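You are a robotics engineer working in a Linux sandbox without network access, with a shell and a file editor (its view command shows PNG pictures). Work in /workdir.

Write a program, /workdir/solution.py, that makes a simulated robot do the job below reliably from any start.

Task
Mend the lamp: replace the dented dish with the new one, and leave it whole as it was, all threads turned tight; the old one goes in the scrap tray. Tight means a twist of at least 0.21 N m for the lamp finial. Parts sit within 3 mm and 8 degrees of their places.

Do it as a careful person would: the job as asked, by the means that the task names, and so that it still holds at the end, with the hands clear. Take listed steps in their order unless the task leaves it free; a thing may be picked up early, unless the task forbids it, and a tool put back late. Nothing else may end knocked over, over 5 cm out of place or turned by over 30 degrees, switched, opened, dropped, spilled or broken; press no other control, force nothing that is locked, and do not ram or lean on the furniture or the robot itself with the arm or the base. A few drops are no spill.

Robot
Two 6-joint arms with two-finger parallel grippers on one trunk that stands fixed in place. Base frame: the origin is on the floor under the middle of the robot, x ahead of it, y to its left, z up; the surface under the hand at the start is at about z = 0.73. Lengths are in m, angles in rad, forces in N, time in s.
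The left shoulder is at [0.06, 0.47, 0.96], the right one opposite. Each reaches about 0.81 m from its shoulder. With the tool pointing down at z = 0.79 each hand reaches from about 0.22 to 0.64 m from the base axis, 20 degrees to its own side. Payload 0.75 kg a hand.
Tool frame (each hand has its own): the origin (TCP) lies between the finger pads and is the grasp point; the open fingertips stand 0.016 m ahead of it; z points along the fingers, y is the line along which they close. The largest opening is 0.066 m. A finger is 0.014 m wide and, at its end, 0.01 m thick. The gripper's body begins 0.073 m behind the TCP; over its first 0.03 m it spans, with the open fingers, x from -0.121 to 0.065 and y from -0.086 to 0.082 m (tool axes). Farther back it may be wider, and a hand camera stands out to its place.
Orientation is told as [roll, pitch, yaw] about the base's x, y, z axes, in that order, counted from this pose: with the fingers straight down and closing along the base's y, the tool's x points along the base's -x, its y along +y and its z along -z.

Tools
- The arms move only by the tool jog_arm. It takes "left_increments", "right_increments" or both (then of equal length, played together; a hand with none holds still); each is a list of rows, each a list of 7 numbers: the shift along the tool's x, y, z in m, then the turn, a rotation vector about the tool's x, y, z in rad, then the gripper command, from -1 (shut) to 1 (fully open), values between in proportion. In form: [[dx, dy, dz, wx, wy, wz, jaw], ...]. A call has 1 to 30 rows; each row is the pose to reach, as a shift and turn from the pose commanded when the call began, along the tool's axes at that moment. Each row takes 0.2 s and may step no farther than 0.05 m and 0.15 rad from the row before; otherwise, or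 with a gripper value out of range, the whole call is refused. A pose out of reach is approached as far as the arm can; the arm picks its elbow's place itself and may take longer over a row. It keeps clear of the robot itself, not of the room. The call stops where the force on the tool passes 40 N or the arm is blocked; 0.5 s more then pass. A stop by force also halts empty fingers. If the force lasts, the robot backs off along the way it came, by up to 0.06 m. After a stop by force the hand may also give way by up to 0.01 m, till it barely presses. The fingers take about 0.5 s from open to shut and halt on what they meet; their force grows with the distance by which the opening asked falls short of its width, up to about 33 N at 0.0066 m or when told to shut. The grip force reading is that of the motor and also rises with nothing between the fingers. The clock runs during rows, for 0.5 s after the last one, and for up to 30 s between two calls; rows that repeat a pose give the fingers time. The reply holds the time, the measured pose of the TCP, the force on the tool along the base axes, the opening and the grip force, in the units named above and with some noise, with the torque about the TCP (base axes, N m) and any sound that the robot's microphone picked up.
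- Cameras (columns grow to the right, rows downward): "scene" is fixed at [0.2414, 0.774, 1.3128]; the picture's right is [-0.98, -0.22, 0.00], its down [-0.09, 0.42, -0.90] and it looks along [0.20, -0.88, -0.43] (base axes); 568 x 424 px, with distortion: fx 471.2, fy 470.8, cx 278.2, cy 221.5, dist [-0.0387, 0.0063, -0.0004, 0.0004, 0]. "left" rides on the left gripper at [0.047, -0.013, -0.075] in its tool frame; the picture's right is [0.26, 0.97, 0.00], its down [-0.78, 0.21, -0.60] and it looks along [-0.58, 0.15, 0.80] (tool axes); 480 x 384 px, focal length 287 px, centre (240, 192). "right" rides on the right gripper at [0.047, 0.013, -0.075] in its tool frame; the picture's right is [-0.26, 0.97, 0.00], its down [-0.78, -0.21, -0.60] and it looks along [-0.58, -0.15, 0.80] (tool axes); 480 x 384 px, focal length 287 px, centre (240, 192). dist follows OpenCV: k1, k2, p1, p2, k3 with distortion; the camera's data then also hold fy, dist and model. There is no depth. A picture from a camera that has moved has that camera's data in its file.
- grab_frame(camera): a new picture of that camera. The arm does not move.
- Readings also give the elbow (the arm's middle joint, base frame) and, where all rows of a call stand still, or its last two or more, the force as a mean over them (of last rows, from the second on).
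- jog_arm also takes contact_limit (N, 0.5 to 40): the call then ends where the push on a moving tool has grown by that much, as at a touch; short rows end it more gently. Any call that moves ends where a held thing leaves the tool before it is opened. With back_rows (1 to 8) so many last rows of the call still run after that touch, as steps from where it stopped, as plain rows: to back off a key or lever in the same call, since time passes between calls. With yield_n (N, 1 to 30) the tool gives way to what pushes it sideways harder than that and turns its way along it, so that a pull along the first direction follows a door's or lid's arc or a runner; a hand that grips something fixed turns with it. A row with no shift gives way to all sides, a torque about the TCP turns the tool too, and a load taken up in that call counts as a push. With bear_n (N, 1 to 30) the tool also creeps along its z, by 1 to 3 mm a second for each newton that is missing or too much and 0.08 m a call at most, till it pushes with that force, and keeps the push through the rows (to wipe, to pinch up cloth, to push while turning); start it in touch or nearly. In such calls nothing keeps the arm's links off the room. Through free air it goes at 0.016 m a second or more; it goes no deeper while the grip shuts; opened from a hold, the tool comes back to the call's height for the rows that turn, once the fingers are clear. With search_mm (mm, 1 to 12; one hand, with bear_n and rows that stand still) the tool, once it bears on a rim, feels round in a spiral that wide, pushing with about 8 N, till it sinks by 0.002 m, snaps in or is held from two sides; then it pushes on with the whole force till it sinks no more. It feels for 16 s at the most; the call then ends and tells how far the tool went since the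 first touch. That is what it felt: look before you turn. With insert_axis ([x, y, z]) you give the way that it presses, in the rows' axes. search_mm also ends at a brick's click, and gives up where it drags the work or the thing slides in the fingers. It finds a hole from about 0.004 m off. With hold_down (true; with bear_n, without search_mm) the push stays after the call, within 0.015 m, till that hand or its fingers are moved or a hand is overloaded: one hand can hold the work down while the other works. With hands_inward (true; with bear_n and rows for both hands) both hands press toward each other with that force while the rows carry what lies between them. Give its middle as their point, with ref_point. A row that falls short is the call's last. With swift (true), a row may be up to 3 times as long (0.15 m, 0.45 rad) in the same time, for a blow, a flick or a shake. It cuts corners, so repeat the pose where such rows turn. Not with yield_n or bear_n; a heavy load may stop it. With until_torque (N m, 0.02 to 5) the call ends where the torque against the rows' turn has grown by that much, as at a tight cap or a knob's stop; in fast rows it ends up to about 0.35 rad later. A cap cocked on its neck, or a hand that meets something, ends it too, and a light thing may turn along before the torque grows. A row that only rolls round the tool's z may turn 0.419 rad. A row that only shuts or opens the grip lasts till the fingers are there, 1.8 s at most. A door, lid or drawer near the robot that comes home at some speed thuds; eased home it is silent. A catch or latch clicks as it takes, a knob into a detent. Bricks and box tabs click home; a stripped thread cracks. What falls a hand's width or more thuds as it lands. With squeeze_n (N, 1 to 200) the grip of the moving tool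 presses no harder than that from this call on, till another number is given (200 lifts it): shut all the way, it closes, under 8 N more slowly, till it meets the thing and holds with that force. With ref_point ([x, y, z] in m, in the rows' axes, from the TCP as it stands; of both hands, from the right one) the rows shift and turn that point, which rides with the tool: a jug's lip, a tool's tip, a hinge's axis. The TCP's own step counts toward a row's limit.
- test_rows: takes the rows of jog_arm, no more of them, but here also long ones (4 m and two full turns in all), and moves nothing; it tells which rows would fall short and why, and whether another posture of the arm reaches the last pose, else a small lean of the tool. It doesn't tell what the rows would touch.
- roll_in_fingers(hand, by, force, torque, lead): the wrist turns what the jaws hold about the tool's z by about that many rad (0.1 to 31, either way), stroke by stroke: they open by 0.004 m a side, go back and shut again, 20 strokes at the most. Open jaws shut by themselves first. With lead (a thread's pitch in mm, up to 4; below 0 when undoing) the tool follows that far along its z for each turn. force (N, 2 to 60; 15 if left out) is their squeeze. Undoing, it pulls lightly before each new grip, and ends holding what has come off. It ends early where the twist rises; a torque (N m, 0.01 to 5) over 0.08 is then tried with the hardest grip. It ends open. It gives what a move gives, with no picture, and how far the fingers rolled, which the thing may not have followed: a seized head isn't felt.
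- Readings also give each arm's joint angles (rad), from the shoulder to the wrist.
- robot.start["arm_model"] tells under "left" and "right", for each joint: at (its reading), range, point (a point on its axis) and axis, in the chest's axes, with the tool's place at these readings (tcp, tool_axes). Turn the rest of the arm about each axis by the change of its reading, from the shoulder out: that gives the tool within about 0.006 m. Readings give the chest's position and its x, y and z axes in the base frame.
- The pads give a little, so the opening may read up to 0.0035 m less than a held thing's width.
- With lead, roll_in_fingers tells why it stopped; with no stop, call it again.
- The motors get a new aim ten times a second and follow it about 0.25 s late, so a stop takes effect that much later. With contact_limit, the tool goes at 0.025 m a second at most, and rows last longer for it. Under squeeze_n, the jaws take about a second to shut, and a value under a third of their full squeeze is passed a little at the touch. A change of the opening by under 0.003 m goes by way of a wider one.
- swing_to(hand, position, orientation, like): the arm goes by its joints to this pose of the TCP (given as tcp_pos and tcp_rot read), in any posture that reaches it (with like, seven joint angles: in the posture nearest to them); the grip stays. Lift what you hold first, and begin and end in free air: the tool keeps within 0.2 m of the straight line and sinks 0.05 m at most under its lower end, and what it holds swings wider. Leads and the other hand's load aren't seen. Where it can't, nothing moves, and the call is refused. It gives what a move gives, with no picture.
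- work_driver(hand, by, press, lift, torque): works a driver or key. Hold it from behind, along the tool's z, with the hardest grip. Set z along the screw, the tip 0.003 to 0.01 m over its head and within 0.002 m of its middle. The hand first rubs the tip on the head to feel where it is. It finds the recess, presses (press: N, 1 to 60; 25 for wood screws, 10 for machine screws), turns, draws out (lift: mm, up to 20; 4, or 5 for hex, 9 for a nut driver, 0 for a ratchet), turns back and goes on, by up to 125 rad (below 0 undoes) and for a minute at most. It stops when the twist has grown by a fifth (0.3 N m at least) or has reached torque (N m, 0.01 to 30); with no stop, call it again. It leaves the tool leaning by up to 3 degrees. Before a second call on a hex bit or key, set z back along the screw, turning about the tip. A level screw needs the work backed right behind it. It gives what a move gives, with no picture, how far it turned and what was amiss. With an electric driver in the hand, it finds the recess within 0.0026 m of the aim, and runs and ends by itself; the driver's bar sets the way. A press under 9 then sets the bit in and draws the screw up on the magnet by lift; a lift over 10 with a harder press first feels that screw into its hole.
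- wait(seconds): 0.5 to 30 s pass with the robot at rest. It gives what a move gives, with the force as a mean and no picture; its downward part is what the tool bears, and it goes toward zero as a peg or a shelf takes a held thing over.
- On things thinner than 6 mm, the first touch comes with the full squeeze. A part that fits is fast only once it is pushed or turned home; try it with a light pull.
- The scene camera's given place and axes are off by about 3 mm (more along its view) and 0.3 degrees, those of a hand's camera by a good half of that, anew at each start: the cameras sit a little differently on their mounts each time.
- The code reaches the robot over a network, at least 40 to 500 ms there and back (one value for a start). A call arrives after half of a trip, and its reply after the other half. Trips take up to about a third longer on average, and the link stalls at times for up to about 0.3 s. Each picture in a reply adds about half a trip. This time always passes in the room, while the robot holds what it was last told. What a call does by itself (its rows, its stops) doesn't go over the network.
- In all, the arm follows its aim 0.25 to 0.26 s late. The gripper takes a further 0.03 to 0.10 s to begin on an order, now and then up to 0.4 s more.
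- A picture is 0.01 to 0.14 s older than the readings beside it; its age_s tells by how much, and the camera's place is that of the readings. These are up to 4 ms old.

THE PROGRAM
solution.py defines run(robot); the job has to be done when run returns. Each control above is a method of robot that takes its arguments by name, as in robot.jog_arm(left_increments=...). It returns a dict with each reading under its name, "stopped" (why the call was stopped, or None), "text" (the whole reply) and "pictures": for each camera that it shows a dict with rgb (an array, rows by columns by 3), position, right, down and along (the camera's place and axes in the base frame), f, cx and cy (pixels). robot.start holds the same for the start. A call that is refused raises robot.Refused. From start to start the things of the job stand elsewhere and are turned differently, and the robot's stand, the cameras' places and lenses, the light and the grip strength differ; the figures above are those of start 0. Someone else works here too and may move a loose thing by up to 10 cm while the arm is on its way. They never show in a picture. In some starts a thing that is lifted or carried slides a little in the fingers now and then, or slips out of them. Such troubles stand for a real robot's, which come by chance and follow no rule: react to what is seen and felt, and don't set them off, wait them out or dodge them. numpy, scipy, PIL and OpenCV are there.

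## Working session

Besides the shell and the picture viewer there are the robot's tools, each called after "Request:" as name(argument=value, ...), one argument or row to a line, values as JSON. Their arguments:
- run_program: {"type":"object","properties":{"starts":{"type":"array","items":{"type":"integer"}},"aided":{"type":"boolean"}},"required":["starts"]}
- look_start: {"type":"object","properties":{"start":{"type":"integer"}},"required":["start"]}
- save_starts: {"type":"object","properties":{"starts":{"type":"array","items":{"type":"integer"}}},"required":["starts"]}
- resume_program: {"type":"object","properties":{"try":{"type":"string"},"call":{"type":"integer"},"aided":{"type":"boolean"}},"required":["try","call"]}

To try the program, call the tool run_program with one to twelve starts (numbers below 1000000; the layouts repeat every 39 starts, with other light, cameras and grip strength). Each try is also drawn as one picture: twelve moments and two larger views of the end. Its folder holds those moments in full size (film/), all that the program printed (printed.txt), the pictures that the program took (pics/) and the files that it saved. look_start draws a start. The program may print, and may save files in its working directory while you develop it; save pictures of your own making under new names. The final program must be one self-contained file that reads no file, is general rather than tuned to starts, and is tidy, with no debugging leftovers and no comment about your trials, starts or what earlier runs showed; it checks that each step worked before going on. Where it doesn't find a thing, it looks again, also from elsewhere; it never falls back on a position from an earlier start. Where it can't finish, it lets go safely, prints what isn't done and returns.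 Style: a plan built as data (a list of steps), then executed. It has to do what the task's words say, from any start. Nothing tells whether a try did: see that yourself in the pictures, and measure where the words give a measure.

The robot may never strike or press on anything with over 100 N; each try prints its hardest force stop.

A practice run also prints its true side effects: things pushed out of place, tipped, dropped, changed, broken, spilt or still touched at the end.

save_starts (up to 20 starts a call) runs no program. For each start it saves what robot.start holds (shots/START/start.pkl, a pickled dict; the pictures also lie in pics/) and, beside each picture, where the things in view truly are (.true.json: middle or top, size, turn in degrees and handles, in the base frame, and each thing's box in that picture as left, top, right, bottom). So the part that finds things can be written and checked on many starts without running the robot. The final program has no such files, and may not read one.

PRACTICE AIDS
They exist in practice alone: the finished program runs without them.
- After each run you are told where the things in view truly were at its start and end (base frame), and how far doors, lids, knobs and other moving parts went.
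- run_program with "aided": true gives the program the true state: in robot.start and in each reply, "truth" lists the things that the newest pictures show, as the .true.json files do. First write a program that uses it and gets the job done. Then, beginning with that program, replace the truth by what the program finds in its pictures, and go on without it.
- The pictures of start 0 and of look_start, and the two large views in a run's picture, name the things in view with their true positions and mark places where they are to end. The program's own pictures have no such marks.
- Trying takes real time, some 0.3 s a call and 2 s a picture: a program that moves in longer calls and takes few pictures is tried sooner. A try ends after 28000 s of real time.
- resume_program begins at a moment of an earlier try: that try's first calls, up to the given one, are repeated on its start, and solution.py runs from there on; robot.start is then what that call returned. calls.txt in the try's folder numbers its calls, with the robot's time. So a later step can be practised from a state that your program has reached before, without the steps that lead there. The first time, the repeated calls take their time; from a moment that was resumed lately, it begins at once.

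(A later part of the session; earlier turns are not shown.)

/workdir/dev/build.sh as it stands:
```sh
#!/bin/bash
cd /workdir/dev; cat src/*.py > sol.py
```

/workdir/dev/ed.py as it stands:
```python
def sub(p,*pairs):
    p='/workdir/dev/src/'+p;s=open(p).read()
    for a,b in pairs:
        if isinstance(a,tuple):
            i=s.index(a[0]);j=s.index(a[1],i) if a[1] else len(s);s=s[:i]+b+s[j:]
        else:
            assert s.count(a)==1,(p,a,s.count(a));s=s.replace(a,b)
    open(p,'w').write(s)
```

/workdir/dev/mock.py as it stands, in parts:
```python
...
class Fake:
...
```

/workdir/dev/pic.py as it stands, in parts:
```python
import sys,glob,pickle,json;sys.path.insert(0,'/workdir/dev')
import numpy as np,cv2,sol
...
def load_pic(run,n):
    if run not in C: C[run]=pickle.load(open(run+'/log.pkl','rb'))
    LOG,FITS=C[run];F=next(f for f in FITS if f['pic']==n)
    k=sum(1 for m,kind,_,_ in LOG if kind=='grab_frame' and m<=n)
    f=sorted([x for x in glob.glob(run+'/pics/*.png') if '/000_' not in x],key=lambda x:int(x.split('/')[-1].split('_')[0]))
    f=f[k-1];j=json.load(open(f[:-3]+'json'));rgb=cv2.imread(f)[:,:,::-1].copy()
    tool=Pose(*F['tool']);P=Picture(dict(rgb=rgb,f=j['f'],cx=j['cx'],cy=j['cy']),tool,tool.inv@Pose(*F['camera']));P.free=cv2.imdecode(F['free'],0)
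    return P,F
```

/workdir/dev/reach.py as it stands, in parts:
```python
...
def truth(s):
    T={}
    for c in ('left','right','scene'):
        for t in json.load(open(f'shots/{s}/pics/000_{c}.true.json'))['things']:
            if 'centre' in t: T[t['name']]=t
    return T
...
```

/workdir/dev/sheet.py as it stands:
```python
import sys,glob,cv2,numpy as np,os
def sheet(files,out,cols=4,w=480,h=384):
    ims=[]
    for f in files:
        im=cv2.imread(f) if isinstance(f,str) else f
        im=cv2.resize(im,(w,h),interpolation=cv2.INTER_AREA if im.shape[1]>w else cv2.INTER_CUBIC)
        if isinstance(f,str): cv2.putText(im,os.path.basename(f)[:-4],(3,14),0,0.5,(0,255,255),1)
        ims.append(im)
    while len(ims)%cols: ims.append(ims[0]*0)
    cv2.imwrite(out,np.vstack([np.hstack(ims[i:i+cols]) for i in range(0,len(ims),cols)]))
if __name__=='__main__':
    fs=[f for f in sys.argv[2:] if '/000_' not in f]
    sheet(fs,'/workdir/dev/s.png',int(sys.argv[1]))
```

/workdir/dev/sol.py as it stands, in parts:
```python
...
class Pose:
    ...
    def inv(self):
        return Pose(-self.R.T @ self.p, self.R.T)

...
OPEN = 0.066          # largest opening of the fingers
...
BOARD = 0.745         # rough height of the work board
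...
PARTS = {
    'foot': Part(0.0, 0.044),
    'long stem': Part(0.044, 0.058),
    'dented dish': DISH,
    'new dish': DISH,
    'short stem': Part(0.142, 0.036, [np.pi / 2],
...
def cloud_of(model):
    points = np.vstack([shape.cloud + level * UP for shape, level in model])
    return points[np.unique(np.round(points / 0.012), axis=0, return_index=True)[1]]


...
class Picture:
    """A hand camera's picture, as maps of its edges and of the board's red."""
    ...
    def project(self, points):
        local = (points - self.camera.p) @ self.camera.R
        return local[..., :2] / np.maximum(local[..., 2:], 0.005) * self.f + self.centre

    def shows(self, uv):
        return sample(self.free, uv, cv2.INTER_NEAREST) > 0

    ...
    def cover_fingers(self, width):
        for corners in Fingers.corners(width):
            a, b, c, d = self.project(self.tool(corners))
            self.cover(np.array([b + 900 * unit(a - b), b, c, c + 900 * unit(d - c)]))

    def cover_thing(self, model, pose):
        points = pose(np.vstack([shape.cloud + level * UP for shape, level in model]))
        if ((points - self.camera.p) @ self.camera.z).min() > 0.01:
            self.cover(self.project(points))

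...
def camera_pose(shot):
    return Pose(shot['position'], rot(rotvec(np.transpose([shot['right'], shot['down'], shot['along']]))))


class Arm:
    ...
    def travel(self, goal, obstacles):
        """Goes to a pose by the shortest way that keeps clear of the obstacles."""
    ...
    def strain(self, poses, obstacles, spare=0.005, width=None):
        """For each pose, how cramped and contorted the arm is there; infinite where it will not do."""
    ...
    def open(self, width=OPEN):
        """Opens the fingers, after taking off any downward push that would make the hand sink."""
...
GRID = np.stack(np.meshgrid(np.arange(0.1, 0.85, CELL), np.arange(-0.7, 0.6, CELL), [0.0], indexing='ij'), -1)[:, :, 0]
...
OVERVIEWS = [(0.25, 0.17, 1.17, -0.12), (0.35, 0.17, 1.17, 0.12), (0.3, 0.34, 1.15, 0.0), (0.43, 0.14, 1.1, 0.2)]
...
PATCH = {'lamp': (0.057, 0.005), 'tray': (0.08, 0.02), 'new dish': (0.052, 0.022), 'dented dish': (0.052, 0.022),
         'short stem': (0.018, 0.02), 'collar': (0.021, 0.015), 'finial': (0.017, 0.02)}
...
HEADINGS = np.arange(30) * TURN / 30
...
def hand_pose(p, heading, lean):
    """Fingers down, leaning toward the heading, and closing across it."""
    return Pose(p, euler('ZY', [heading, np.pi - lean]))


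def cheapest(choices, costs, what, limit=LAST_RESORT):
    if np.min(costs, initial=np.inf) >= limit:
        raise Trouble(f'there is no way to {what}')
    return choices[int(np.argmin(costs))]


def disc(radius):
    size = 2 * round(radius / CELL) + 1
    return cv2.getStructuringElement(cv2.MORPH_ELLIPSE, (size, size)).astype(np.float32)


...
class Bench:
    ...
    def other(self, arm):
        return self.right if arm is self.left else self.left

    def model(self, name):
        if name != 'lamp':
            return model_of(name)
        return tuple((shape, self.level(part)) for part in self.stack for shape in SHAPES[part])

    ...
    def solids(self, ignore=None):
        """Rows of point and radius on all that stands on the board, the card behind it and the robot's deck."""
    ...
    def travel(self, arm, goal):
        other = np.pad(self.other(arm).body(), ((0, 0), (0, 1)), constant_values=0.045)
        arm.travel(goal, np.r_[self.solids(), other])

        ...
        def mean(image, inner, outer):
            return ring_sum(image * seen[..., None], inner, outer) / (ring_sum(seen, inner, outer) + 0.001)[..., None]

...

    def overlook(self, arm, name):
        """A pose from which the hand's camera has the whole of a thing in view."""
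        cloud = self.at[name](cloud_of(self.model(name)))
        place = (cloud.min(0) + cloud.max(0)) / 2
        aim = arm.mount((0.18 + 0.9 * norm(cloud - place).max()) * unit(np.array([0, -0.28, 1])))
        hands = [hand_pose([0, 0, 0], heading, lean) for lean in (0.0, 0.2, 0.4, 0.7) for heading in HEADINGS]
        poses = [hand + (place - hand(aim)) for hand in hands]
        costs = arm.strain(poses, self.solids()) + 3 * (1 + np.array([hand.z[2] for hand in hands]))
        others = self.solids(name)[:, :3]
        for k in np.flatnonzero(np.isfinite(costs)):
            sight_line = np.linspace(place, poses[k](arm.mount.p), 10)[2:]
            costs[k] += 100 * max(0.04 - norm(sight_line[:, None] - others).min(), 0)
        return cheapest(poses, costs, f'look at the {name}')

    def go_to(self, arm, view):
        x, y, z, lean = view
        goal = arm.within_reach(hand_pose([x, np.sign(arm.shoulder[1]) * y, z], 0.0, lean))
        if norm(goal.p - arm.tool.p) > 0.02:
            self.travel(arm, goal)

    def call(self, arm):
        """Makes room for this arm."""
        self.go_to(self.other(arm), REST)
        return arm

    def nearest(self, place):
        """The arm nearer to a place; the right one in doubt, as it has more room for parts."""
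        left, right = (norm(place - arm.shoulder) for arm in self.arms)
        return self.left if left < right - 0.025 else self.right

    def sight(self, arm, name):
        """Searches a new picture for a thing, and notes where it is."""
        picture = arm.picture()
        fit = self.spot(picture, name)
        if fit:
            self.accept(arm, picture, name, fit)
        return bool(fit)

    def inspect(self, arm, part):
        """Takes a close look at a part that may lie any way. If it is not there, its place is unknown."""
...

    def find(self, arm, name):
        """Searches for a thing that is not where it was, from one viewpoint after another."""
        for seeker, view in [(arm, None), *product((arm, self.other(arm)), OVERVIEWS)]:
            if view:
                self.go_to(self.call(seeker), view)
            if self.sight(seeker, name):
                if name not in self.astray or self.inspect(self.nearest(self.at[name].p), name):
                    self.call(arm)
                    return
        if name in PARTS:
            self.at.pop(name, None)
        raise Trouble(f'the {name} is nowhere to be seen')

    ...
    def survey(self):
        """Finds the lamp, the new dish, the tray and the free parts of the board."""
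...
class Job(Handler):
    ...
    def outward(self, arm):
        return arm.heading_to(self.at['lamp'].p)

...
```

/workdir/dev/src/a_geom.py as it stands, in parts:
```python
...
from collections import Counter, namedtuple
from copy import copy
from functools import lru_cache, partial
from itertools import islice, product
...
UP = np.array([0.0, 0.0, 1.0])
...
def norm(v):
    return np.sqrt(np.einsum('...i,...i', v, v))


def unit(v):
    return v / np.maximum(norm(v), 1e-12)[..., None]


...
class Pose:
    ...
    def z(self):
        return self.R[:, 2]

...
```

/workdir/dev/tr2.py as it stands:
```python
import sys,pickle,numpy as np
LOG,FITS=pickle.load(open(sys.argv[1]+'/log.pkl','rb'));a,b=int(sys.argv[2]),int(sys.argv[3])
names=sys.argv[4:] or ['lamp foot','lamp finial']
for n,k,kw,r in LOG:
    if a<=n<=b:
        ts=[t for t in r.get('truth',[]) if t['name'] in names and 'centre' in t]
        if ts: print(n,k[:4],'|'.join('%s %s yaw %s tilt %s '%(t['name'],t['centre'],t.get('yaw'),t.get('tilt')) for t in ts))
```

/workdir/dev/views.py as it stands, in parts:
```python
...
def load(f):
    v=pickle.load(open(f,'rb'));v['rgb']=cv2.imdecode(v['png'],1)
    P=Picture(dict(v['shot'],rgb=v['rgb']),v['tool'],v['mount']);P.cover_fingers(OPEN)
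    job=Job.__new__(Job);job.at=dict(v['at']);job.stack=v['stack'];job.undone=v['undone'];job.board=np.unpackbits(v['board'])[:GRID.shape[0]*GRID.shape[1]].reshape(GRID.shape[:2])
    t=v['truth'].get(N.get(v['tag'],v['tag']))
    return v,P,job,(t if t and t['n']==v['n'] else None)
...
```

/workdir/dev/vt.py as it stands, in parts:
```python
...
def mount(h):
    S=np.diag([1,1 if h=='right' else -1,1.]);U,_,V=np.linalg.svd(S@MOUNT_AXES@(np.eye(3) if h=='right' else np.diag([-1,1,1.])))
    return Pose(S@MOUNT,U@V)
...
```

```bash
cd /workdir; awk '$1>=88 && $1<=215' runs/037_start160/dev.txt | cut -c1-170 | grep -v "fit foot" | head -150; python dev/tr2.py runs/037_start160 88 130 "lamp finial" | uniq -f2
```

```text
 90   198   fit finial 0.57 303 d [-0.2  1.2  4.2] [0.7 0.3 0. ] 0.4s
 90   198   fit finial 0.58 304 d [-0.2  1.2  4.4] [0.9 0.3 0. ] 0.4s
 91   200 >> park right 
 92   204 INJECTED slip .0, 0.0, 0.0], [0.0, 1.0, 0.0], [0.0, 0.0, 1.0]] heard: thud
 93   204 STOP the held thing left the tool (injected)
 93   204 PRINT Could not unscrew the finial: the finial slipped out of the fingers
 98   213 >> review_top finial 
 99   216 >> check_top right finial 
100   216  seen r lamp [331.7 -53.5 743.4] err [-1.3 -0.5 -2.1] E [ 0.3 -0.6  0. ]
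100   216 >> find right finial 
103   222   fit finial 0.50 51 d [2.4 5.1 0.9] [ 0.7 -0.1 -0. ] 0.2s
103   222   fit finial 0.48 50 d [0.3 0.2 0. ] [ 0. -0. -0.] 0.3s
118   250 >> strip 
118   250 >> set_aside collar
119   254 >> pick right collar 
121   261  seen r lamp [331.7 -53.4 743.7] err [-1.3 -0.4 -1.8] E [ 0.5 -0.6 -0. ]
123   264  seen r lamp [332.3 -54.  743.4] err [-0.7 -1.  -2.1] E [ 0.6 -0.6 -0. ]
130   277   fit collar 0.63 279 d [ 0.2  0.3 -0. ] [ 0.4  0.2 -0. ] 0.8s
130   277   fit collar 0.63 279 d [ 0.3  0.3 -0.1] [0.4 0.1 0.1] 0.9s
130   277 >> park right 
132   283   fit collar 0.77 281 d [-0.1 -0.1  0.5] [-0.7  0.7  0. ] 0.3s
132   283   fit collar 0.77 281 d [-0.1 -0.2  0.6] [-0.8  0.9  0.2] 0.3s
132   283 >> set_down right 
139   294   fit collar 0.86 207 d [-0.9  0.9  0.8] [ 0.2 -0.   0. ] 0.3s
139   294  seen r collar [ 487.3 -176.7  744.9] err [-0.7 -1.7 -0.1] E [ 0.4 -0.6 -0. ]
139   294 >> set_aside short stem
139   294 >> pick right short stem 
141   301  seen r lamp [332.  -53.2 743.6] err [-1.  -0.2 -1.9] E [ 0.5 -0.7 -0. ]
143   305  seen r lamp [331.9 -54.2 744.1] err [-1.1 -1.2 -1.4] E [ 0.3 -0.4 -0. ]
151   320   fit short 0.50 350 d [0.7 0.1 0.4] [-0.1 -1.1  0. ] 0.3s
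151   320   fit short 0.50 350 d [0.8 0.1 0.5] [-0.  -1.2  0. ] 0.3s
151   320 >> park right 
153   326   fit short 0.62 348 d [-0.   0.1 -0.1] [-0.1 -0.  -0. ] 0.8s
153   326   fit short 0.62 348 d [-0.   0.1 -0.1] [-0.1 -0.  -0. ] 0.3s
153   326 >> set_down right 
158   335   fit short 0.72 216 d [-0.5  0.4 -2.5] [ 0.  -0.4  0. ] 1.1s
158   335  seen r short stem [ 531.7 -278.4  745.6] err [-1.3 -0.4  0.6] E [ 0.3 -0.1 -0. ]
158   335 >> scrap dented dish
161   348   fit tray 0.85 142 d [-7.9 16.7 -5.9] [-1.7 -3.  -0.7] 0.2s
161   348  seen l tray [462.7 264.6 746.4] err [ 0.7 -8.4  1.4] E [1.2 2.5 0. ]
163   350   fit tray 0.76 172 d [-1.4 -0.1  1.5] [-0.8 -2.   0. ] 0.2s
163   350  seen l tray [454.6 267.3 746.4] err [-7.4 -5.7  1.4] E [2.  4.5 0. ]
163   350 >> pick left dented dish 
165   357  seen l lamp [325.7 -63.2 751.2] err [ -7.3 -10.2   5.7] E [ 3.3  2.  -0. ]
167   362  seen l lamp [325.8 -63.5 750.6] err [ -7.2 -10.5   5.1] E [ 3.2  1.8 -0. ]
170   367  seen l lamp [325.9 -63.9 750.7] err [ -7.1 -10.9   5.2] E [ 3.4  2.  -0. ]
178   383   fit dented 0.56 415 d [ 0.2 -1.   0.3] [-0.9  0.1 -0.2] 0.9s
178   383   fit dented 0.56 415 d [ 0.2 -1.   0.3] [-0.9  0.1 -0.2] 0.7s
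180   390   fit dented 0.55 415 d [-0.  0.  0.] [ 0.  -0.   0.1] 1.2s
180   390   fit dented 0.55 416 d [-0.  0.  0.] [ 0.  -0.   0.1] 1.5s
180   390 >> set_down left 
189   404   fit dented 0.64 459 d [-1.9  1.5 -0.4] [0.5 0.7 0.2] 0.8s
189   404  seen l dented dish [458.6 265.1 753.1] err [-1.4 -4.9  4.1] E [1.5 3.8 0. ]
191   409   fit tray 0.78 178 d [-0.5 -0.5  0.3] [-0.1 -0.4 -0.1] 0.3s
191   409  seen l tray [452.9 267.2 746.3] err [-9.1 -5.8  1.3] E [2.1 4.9 0. ]
192   409   fit dented 0.69 267 d [-6.2 -0.9 -3. ] [ 0.4  1.8 -0.3] 0.4s
192   409  seen l dented dish [458.4 262.8 751.7] err [-1.6 -7.2  2.7] E [1.7 3.1 0. ]
192   409 >> find_in_dish finial 
192   409 >> strip 
192   409 >> find right finial 
196   417   fit finial 0.67 26 d [2.3 4.7 0.8] [ 0.7 -0.2 -0. ] 0.4s
196   417   fit finial 0.45 19 d [13.5 13.2  3.6] [ 0.9 -1.2 31.3] 1.7s
196   417   fit finial 0.61 27 d [-0.1  0.1 -0. ] [ 0.  0. -0.] 0.1s
200   425   fit finial 0.18 30 d [-3.3  5.   2. ] [0.5 0.2 0.3] 0.2s
200   425   fit finial 0.40 16 d [-2.2 -1.1 -0.8] [-0.1  0.2  0.1] 0.2s
209   444   fit finial 0.11 58 d [ 0.5 -2.6  0.2] [-0.2 -0.1 -0.2] 0.2s
209   444   fit finial 0.19 67 d [5.  3.5 2.8] [ 0.3 -0.5  0.1] 0.1s
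211   449   fit finial 0.20 74 d [ 5.2 -3.   1. ] [-0.2 -0.3 -0.3] 0.1s
211   449   fit finial 0.18 73 d [-1.4  2.  -0.1] [0.2 0.2 0.1] 0.2s
211   449 PRINT Could not unscrew the finial: the finial is nowhere to be seen
215   455 >> find right finial 
88 jog_ lamp finial [0.333, -0.051, 0.977] yaw 4.0 tilt 1 
89 jog_ lamp finial [0.333, -0.05, 0.998] yaw 4.0 tilt 0 
92 jog_ lamp finial [0.344, -0.13, 0.771] yaw -20.0 tilt 0 
```

```bash
cd /workdir; cat dev/pic.py; python - <<'E'
import sys,pickle;sys.path.insert(0,'/workdir/dev')
from pic import *
from sheet import sheet
run='runs/037_start160'
LOG,F=pickle.load(open(run+'/log.pkl','rb'))
ns=[n for n,k,kw,r in LOG if k=='grab_frame' and (100<n<119 or 192<n<212)]
print(ns)
ims=[]
for n in ns:
    P=load_pic(run,n)[0];im=P.rgb[:,:,::-1].copy()
    uv=P.project(np.array([[.344,-.13,.771]]))[0];cv2.circle(im,tuple(np.round(uv).astype(int)),30,(0,255,0),1);cv2.putText(im,str(n),(3,14),0,.5,(0,255,255),1);ims.append(im)
sheet(ims,'dev/s.png',5,400,320)
E
```

```text
import sys,glob,pickle,json;sys.path.insert(0,'/workdir/dev')
import numpy as np,cv2,sol
from sol import *
np.set_printoptions(precision=1,suppress=True,linewidth=200)
C={}
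def load_pic(run,n):
    if run not in C: C[run]=pickle.load(open(run+'/log.pkl','rb'))
    LOG,FITS=C[run];F=next(f for f in FITS if f['pic']==n)
    k=sum(1 for m,kind,_,_ in LOG if kind=='grab_frame' and m<=n)
    f=sorted([x for x in glob.glob(run+'/pics/*.png') if '/000_' not in x],key=lambda x:int(x.split('/')[-1].split('_')[0]))
    f=f[k-1];j=json.load(open(f[:-3]+'json'));rgb=cv2.imread(f)[:,:,::-1].copy()
    tool=Pose(*F['tool']);P=Picture(dict(rgb=rgb,f=j['f'],cx=j['cx'],cy=j['cy']),tool,tool.inv@Pose(*F['camera']));P.free=cv2.imdecode(F['free'],0)
    return P,F
[101, 103, 105, 107, 109, 112, 114, 116, 118, 193, 196, 198, 200, 202, 205, 207, 209, 211]Traceback (most recent call last):
  File "<stdin>", line 10, in <module>
  File "/workdir/dev/pic.py", line 8, in load_pic
    LOG,FITS=C[run];F=next(f for f in FITS if f['pic']==n)
                      ~~~~^^^^^^^^^^^^^^^^^^^^^^^^^^^^^^^^
StopIteration
```

View /workdir/dev/s.png

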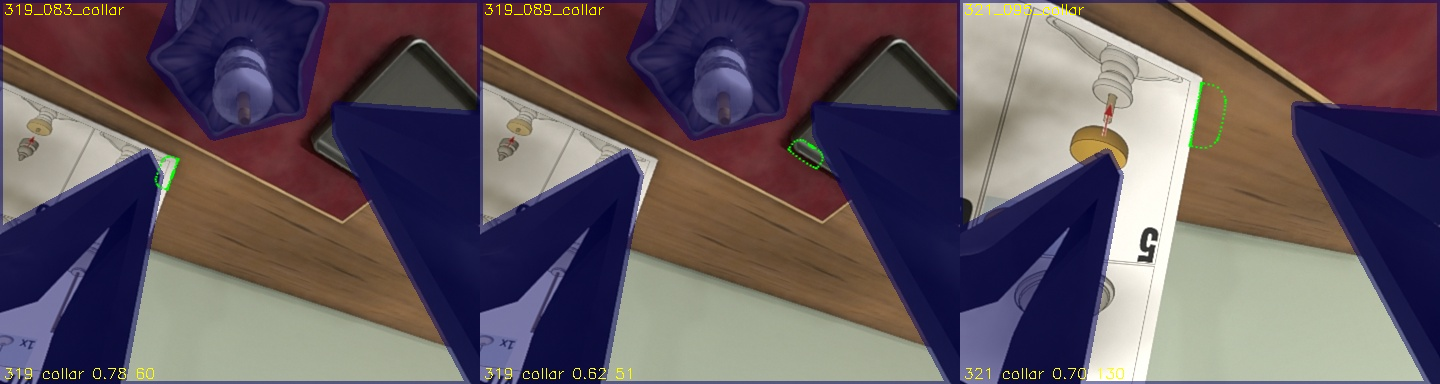

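```bash
cd /workdir; cat > dev/allpics.py <<'E'
import sys,pickle,glob,json;sys.path.insert(0,'/workdir/dev')
from pic import *
from sheet import sheet
def show(run,want,point=None,cols=5):
    LOG,F=pickle.load(open(run+'/log.pkl','rb'))
    files=sorted([x for x in glob.glob(run+'/pics/*.png') if '/000_' not in x],key=lambda x:int(x.split('/')[-1].split('_')[0]))
    ims=[]
    for f,n in zip(files,[n for n,k,kw,r in LOG if k=='grab_frame']):
        if not want(n): continue
        j=json.load(open(f[:-3]+'json'));im=cv2.imread(f)
        if point is not None:
            l=camera_pose(j).inv(point);uv=l[:2]/max(l[2],.01)*j['f']+[j['cx'],j['cy']];cv2.circle(im,tuple(np.round(uv).astype(int)),35,(0,255,0),1)
        cv2.putText(im,'%d %s'%(n,f.split('_')[-1][0]),(3,18),0,.7,(0,255,255),2);ims.append(im)
    sheet(ims,'dev/s.png',cols,400,320)
if __name__=='__main__':
    show(sys.argv[1],eval('lambda n:'+sys.argv[2]),np.array(eval(sys.argv[3])) if len(sys.argv)>3 else None)
E
python dev/allpics.py runs/037_start160 "100<n<119 or 192<n<212" "[.344,-.13,.771]"
```

```text
(no output)
```

View /workdir/dev/s.png

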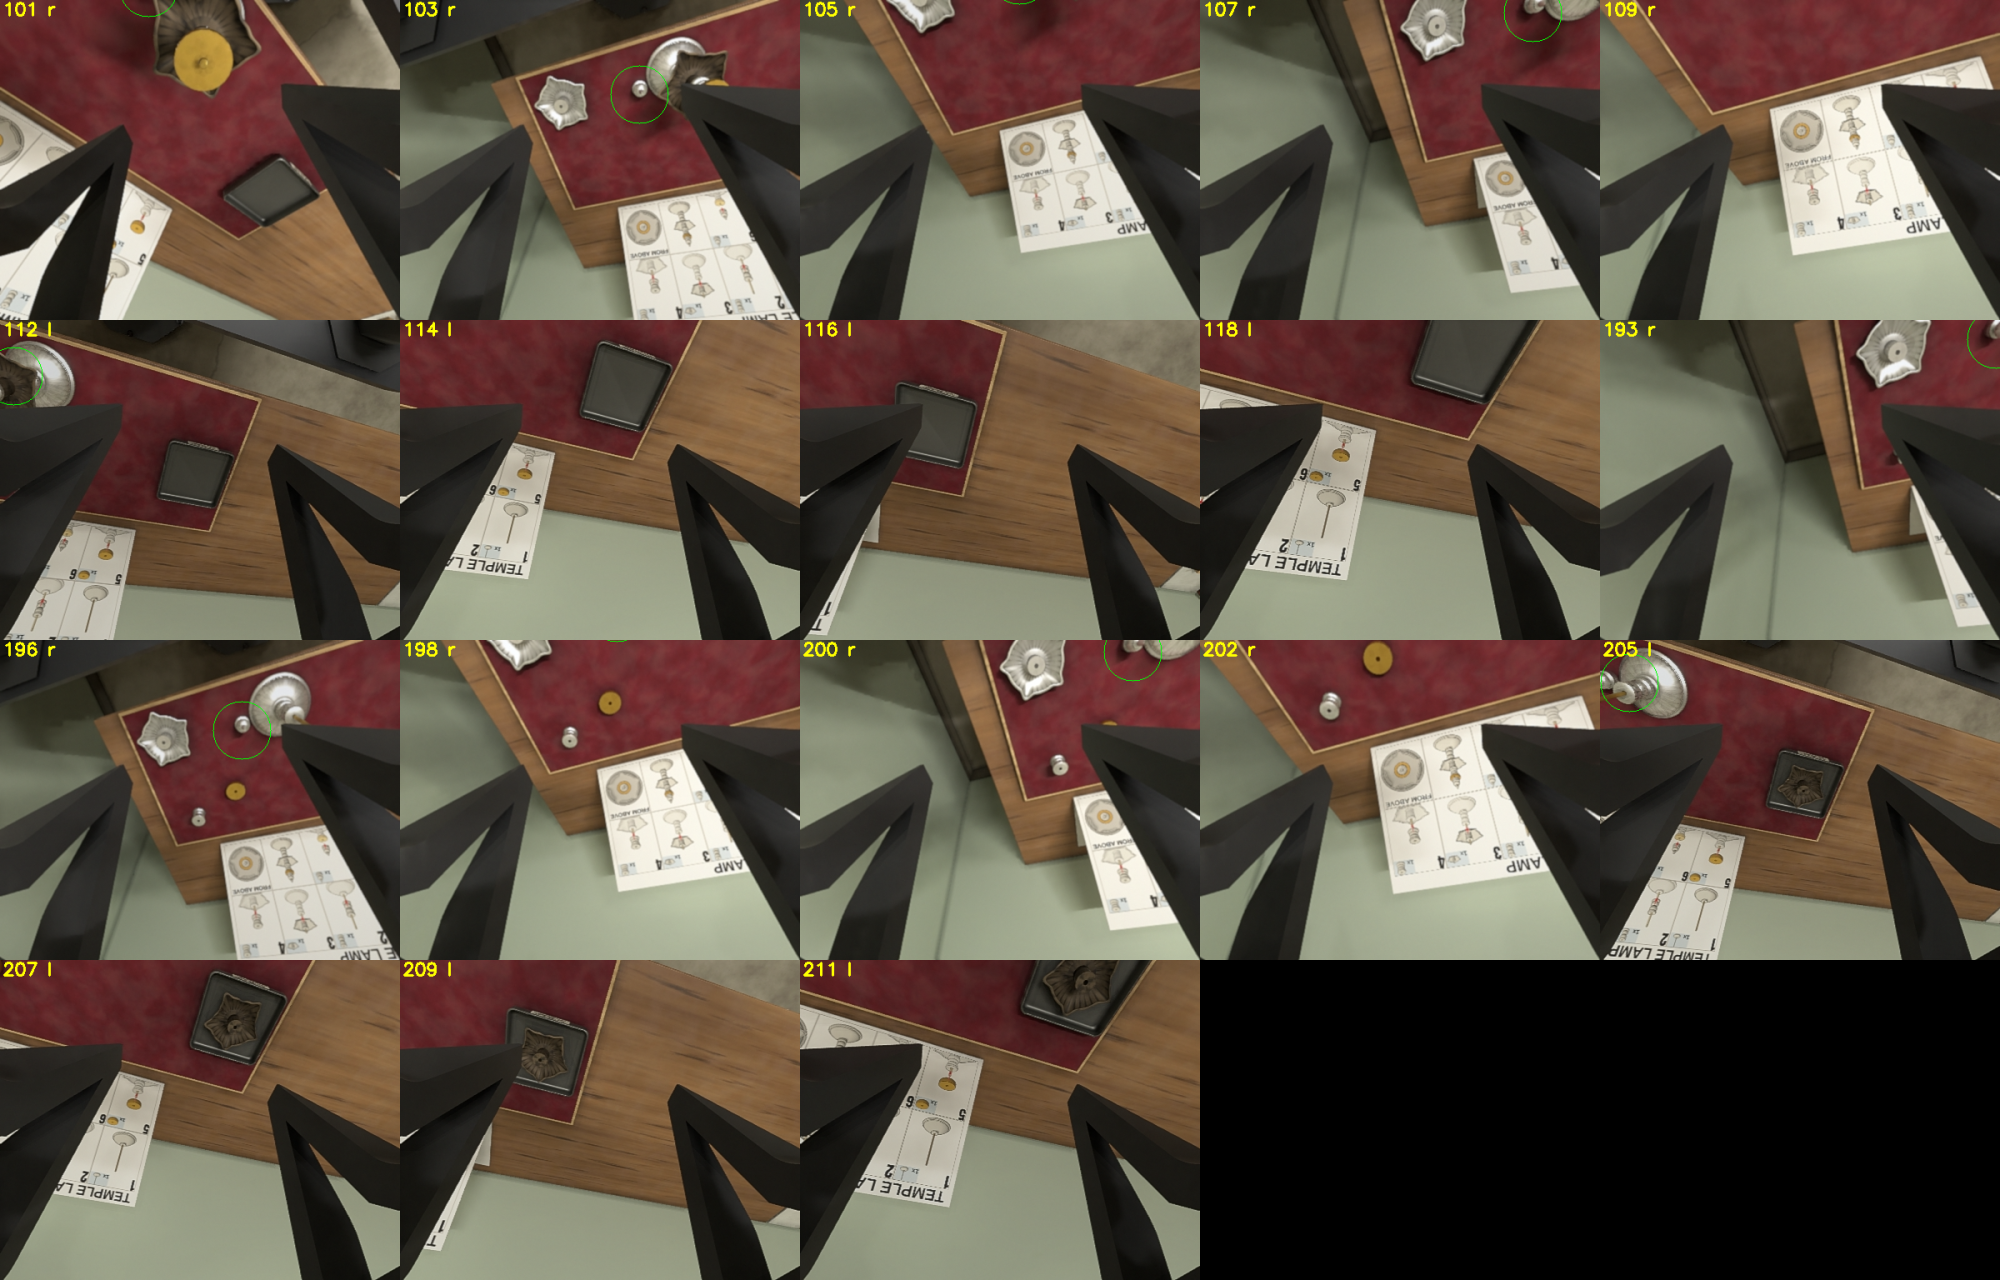

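```bash
cd /workdir/dev; cp -r src src_bak8; cat > /tmp/e4.py <<'E'
from ed import sub
sub('e_job.py',
(("    def overlook(self, arm, name):","    def go_to("),
'''    def view_onto(self, arm, place, radius, name):
        """A pose from which the hand's camera sees this far round a place, to look for a thing there."""
        aim = arm.mount((0.18 + 0.9 * radius) * unit(np.array([0, -0.28, 1])))
        hands = [hand_pose([0, 0, 0], heading, lean) for lean in (0.0, 0.2, 0.4, 0.7) for heading in HEADINGS]
        poses = [hand + (place - hand(aim)) for hand in hands]
        costs = arm.strain(poses, self.solids()) + 3 * (1 + np.array([hand.z[2] for hand in hands]))
        others = self.solids(name)[:, :3]
        for k in np.flatnonzero(np.isfinite(costs)):
            sight_line = np.linspace(place, poses[k](arm.mount.p), 10)[2:]
            costs[k] += 100 * max(0.04 - norm(sight_line[:, None] - others).min(), 0)
        return cheapest(poses, costs, f'look at the {name}')

    def overlook(self, arm, name):
        """A pose from which the hand's camera has the whole of a thing in view."""
        cloud = self.at[name](cloud_of(self.model(name)))
        place = (cloud.min(0) + cloud.max(0)) / 2
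        return self.view_onto(arm, place, norm(cloud - place).max(), name)

'''),
(("    def find(self, arm, name):","        if name in PARTS:\n            self.at.pop"),
'''    def lookouts(self, arm, name):
        """Yields a hand at one viewpoint after another: where it is, high up, and close over each piece of
        the board, from the thing's last place outward."""
        last, cells = self.at.get(name, self.at['lamp']).p, GRID[self.board > 0] + BOARD * UP
        yield arm
        for seeker, view in product((arm, self.other(arm)), OVERVIEWS):
            self.go_to(self.call(seeker), view)
            yield seeker
        shares = product((np.arange(3) + 0.5) / 3, (np.arange(6) + 0.5) / 6, [0])
        for place in sorted(cells.min(0) + list(shares) * np.ptp(cells, axis=0), key=lambda p: norm(p - last)):
            seeker = self.call(self.nearest(place))
            with suppress(Trouble):
                self.travel(seeker, self.view_onto(seeker, place, 0.09, name))
                yield seeker

    def find(self, arm, name):
        """Searches for a thing that is not where it was."""
        for seeker in self.lookouts(arm, name):
            if self.sight(seeker, name):
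                if name not in self.astray or self.inspect(self.nearest(self.at[name].p), name):
                    self.call(arm)
                    return
'''))
sub('a_geom.py',("from copy import copy\n","from contextlib import suppress\nfrom copy import copy\n"))
E
PYTHONPATH=. python /tmp/e4.py; bash build.sh; awk 'length>120' sol.py; cd ..; cat > /tmp/lk.py <<'E'
import sys; sys.path.insert(0,'/workdir/dev')
from mock import *
for n in map(int,sys.argv[1:]):
    r=Fake(n);job=r.job=Job(r);job.T=truth(n);job.notes=[];t=time.time();survey(job);job.stack.pop()
    seen=np.zeros(GRID.shape[:2]);k=0
    for a in job.lookouts(job.right,'finial'):
        k+=1
        if k<=9: continue
        P=Picture(dict(rgb=np.zeros((384,480,3),'u1'),f=287,cx=240,cy=192),a.tool,a.mount);P.cover_fingers(OPEN)
        for name,pose in job.at.items():
            if name!='tray': P.cover_thing(job.model(name),pose)
        pts=GRID+(BOARD+.02)*UP;ok=cv2.erode(np.uint8(P.shows(P.project(pts))*(norm(pts-P.camera.p)<.36)),np.uint8(disc(.015)));seen+=ok
    free=job.board>0
    for name,pose in job.at.items(): free&=norm((GRID-pose.p)[...,:2])>PATCH[name][0]+.018
    print(n,'views',k-9,'t',round(r.t),'cpu',round(time.time()-t),'seen0 %.3f seen1 %.3f'%((seen[free]==0).mean(),(seen[free]==1).mean()))
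    cv2.imwrite('/tmp/seen%d.png'%n,cv2.resize(np.dstack([free*255,np.minimum(seen*60,255),np.minimum(seen*60,255)]).astype('u1')[::-1,::-1],None,fx=2,fy=2,interpolation=0))
E
OMP_NUM_THREADS=1 python /tmp/lk.py 4 0 17 & OMP_NUM_THREADS=1 python /tmp/lk.py 26 14 1; wait; python dev/sheet.py 3 /tmp/seen*.png
cat > /tmp/mv.py <<'E'
import glob,pickle,numpy as np
for run in sorted(glob.glob('runs/0[23]*_*')):
    try: LOG,_=pickle.load(open(run+'/log.pkl','rb'))
    except Exception: continue
    last={}
    for n,k,kw,r in LOG:
        for t in r.get('truth',[]):
            if 'centre' not in t: continue
            o=last.get(t['name']);c=np.array(t['centre'])
            if o is not None and np.linalg.norm(c-o[0])>.015 and abs(c[2]-o[0][2])<.002 and (c[2]<.78 or t['name']=='lamp foot') and min(np.linalg.norm(c-r.get(s+'_tcp_pos',[9,9,9])) for s in('left','right'))>.1: print(run,o[1],n,t['name'],o[0],c)
            last[t['name']]=(c,n)
E
python /tmp/mv.py
```

```text
4 views 18 t 184 cpu 6 seen0 0.034 seen1 0.145
0 views 18 t 181 cpu 9 seen0 0.032 seen1 0.179
17 views 18 t 175 cpu 8 seen0 0.040 seen1 0.225
26 views 18 t 203 cpu 4 seen0 0.038 seen1 0.219
14 views 18 t 165 cpu 13 seen0 0.029 seen1 0.186
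1 views 18 t 179 cpu 8 seen0 0.050 seen1 0.228
runs/022_start22 307 308 dish [ 0.336 -0.243  0.765] [ 0.394 -0.257  0.765]
runs/022_start8 596 597 lamp foot [ 0.46  -0.017  0.848] [ 0.445 -0.013  0.847]
runs/022_start8 659 660 lamp foot [0.432 0.018 0.848] [0.448 0.017 0.847]
runs/025_start48 228 229 lotus collar [ 0.494 -0.405  0.754] [ 0.468 -0.324  0.754]
runs/025_start62 253 254 lamp foot [ 0.338 -0.066  0.847] [ 0.325 -0.058  0.847]
runs/025_start74 219 220 dish [ 0.343 -0.329  0.765] [ 0.422 -0.3    0.765]
runs/027_start48 202 203 lamp finial [ 0.523 -0.156  0.757] [ 0.597 -0.148  0.757]
runs/029_start1 371 372 dish [ 0.375 -0.282  0.765] [ 0.45  -0.257  0.765]
runs/032_start2 249 250 short stem [0.46  0.204 0.763] [0.5   0.272 0.763]
runs/032_start28 843 844 lamp foot [ 0.495 -0.005  0.847] [ 0.454 -0.008  0.847]
runs/032_start28 972 973 lamp foot [0.443 0.022 0.847] [0.425 0.027 0.847]
runs/033_start13 138 139 lamp finial [ 0.41  -0.145  0.757] [ 0.447 -0.138  0.757]
runs/033_start6 274 275 lamp finial [ 0.532 -0.035  0.757] [ 0.55  -0.043  0.757]
runs/034_start130 116 117 lamp foot [ 0.408 -0.053  0.847] [ 0.427 -0.051  0.848]
runs/034_start131 178 178 corner knob [0.468 0.332 0.5  ] [0.468 0.387 0.5  ]
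runs/034_start131 178 179 corner knob [0.468 0.387 0.5  ] [0.468 0.332 0.5  ]
runs/034_start131 179 179 corner knob [0.468 0.332 0.5  ] [0.468 0.387 0.5  ]
runs/034_start131 179 180 corner knob [0.468 0.387 0.5  ] [0.468 0.332 0.5  ]
runs/034_start131 180 180 corner knob [0.468 0.332 0.5  ] [0.468 0.387 0.5  ]
runs/034_start131 180 180 corner knob [0.468 0.387 0.5  ] [0.468 0.442 0.5  ]
runs/034_start131 180 181 corner knob [0.468 0.442 0.5  ] [0.468 0.332 0.5  ]
runs/034_start131 181 181 corner knob [0.468 0.332 0.5  ] [0.468 0.387 0.5  ]
runs/034_start131 181 181 corner knob [0.468 0.387 0.5  ] [0.468 0.442 0.5  ]
runs/034_start131 181 182 corner knob [0.468 0.442 0.5  ] [0.468 0.332 0.5  ]
runs/034_start131 182 182 corner knob [0.468 0.332 0.5  ] [0.468 0.387 0.5  ]
runs/034_start131 182 182 corner knob [0.468 0.387 0.5  ] [0.468 0.442 0.5  ]
runs/034_start131 182 183 corner knob [0.468 0.442 0.5  ] [0.468 0.332 0.5  ]
runs/034_start131 183 183 corner knob [0.468 0.332 0.5  ] [0.468 0.387 0.5  ]
runs/034_start131 183 183 corner knob [0.468 0.387 0.5  ] [0.468 0.442 0.5  ]
runs/034_start131 183 184 corner knob [0.468 0.442 0.5  ] [0.468 0.332 0.5  ]
runs/034_start131 184 184 corner knob [0.468 0.332 0.5  ] [0.468 0.387 0.5  ]
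runs/034_start131 184 184 corner knob [0.468 0.387 0.5  ] [0.468 0.442 0.5  ]
runs/034_start131 184 185 corner knob [0.468 0.442 0.5  ] [0.468 0.332 0.5  ]
runs/034_start131 185 185 corner knob [0.468 0.332 0.5  ] [0.468 0.387 0.5  ]
runs/034_start131 185 186 corner knob [0.468 0.387 0.5  ] [0.468 0.332 0.5  ]
runs/034_start131 186 186 corner knob [0.468 0.332 0.5  ] [0.468 0.387 0.5  ]
runs/034_start131 186 187 corner knob [0.468 0.387 0.5  ] [0.468 0.332 0.5  ]
runs/034_start131 187 187 corner knob [0.468 0.332 0.5  ] [0.468 0.387 0.5  ]
runs/034_start137 185 185 corner knob [0.368 0.437 0.5  ] [0.368 0.492 0.5  ]
runs/034_start137 185 186 corner knob [0.368 0.492 0.5  ] [0.368 0.437 0.5  ]
runs/034_start137 186 186 corner knob [0.368 0.437 0.5  ] [0.368 0.492 0.5  ]
runs/034_start137 186 187 corner knob [0.368 0.492 0.5  ] [0.368 0.437 0.5  ]
runs/034_start137 187 187 corner knob [0.368 0.437 0.5  ] [0.368 0.492 0.5  ]
runs/034_start137 187 188 corner knob [0.368 0.492 0.5  ] [0.368 0.437 0.5  ]
runs/034_start137 188 188 corner knob [0.368 0.437 0.5  ] [0.368 0.492 0.5  ]
runs/034_start137 188 189 corner knob [0.368 0.492 0.5  ] [0.368 0.437 0.5  ]
runs/034_start137 189 189 corner knob [0.368 0.437 0.5  ] [0.368 0.492 0.5  ]
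runs/034_start137 189 190 corner knob [0.368 0.492 0.5  ] [0.368 0.437 0.5  ]
runs/034_start137 190 190 corner knob [0.368 0.437 0.5  ] [0.368 0.492 0.5  ]
runs/034_start137 190 191 corner knob [0.368 0.492 0.5  ] [0.368 0.437 0.5  ]
runs/034_start137 191 191 corner knob [0.368 0.437 0.5  ] [0.368 0.492 0.5  ]
runs/036_start134 417 418 dish [ 0.484 -0.068  0.765] [ 0.55  -0.086  0.765]
runs/036_start161 178 179 dish [ 0.431 -0.344  0.765] [ 0.507 -0.368  0.765]
runs/037_start157 447 448 short stem [0.548 0.237 0.763] [0.538 0.149 0.763]
runs/037_start165 390 391 lamp finial [ 0.355 -0.354  0.771] [ 0.325 -0.426  0.771]
runs/037_start170 299 300 lamp finial [ 0.402 -0.37   0.771] [ 0.304 -0.354  0.771]
```

View /workdir/dev/s.png

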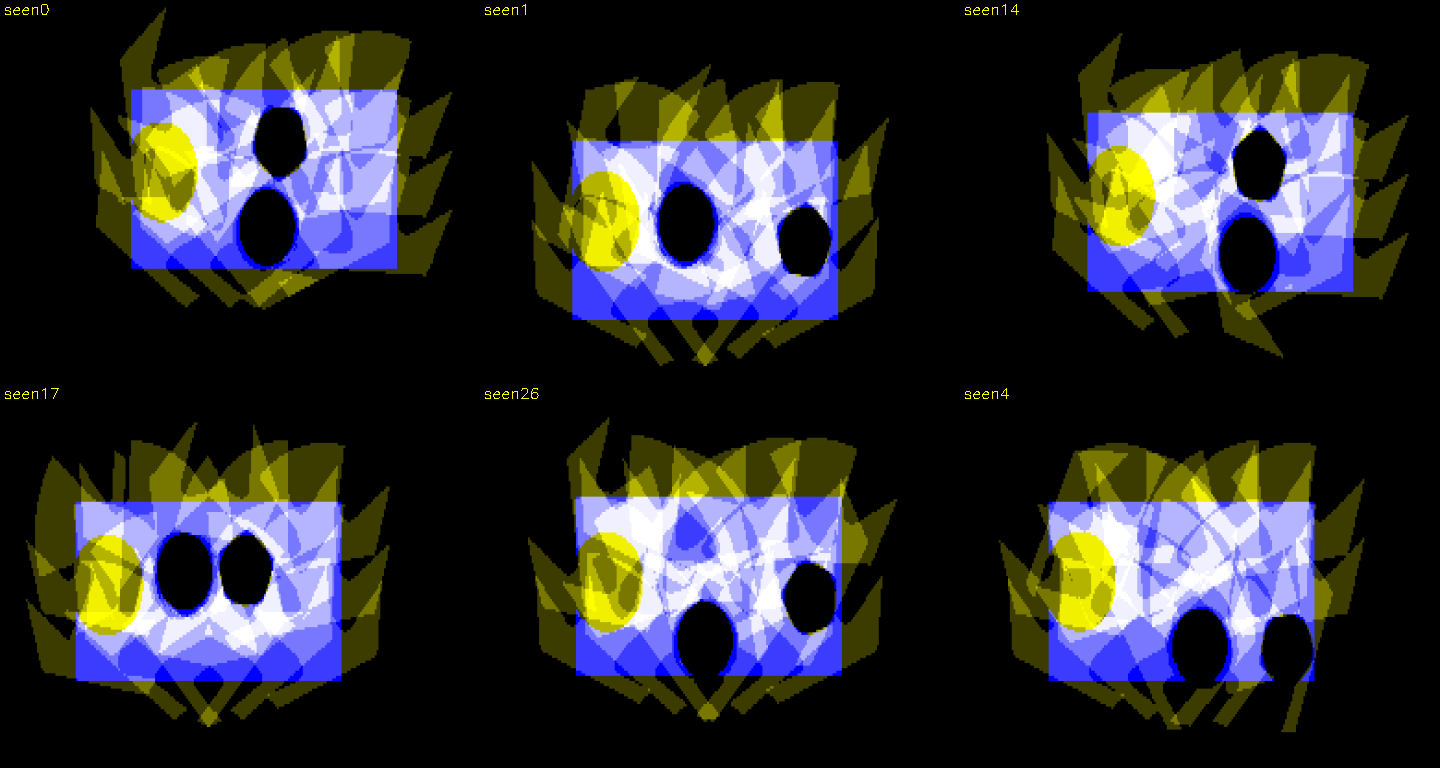

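```bash
cd /workdir/dev; cat > /tmp/e5.py <<'E'
from ed import sub
sub('e_job.py',
("product((np.arange(3) + 0.5) / 3, (np.arange(6) + 0.5) / 6, [0])","product([0.08, 0.42, 0.76], np.linspace(0.08, 0.92, 6), [0])"),
("""            with suppress(Trouble):
                self.travel(seeker, self.view_onto(seeker, place, 0.09, name))
                yield seeker
""","""            try:
                self.travel(seeker, self.view_onto(seeker, place, 0.09, name))
            except Trouble:
                continue
            yield seeker
"""))
sub('a_geom.py',("from contextlib import suppress\n",""))
E
PYTHONPATH=. python /tmp/e5.py; bash build.sh; awk 'length>120' sol.py; cd ..; OMP_NUM_THREADS=1 python /tmp/lk.py 4 0 17 & cd /workdir; OMP_NUM_THREADS=1 python /tmp/lk.py 26 14 1; wait
cat > dev/slips.json <<'E'
{"160": {"1":0.2}, "156": {"1":0.12}, "158": {"3":0.16}, "168": {"5":0.15}, "169": {"4":0.22}, "171": {"2":0.2}, "177": {"8":0.08}, "179": {"6":0.22},
 "185": {"1":0.17}, "186": {"7":0.12}, "188": {"5":0.26}, "193": {"4":0.3}}
E
```

```text
26 views 18 t 193 cpu 5 seen0 0.029 seen1 0.182
14 views 18 t 150 cpu 17 seen0 0.016 seen1 0.165
1 views 18 t 173 cpu 11 seen0 0.022 seen1 0.178
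4 views 18 t 185 cpu 9 seen0 0.020 seen1 0.125
0 views 18 t 183 cpu 12 seen0 0.016 seen1 0.166
17 views 18 t 167 cpu 15 seen0 0.024 seen1 0.199
```

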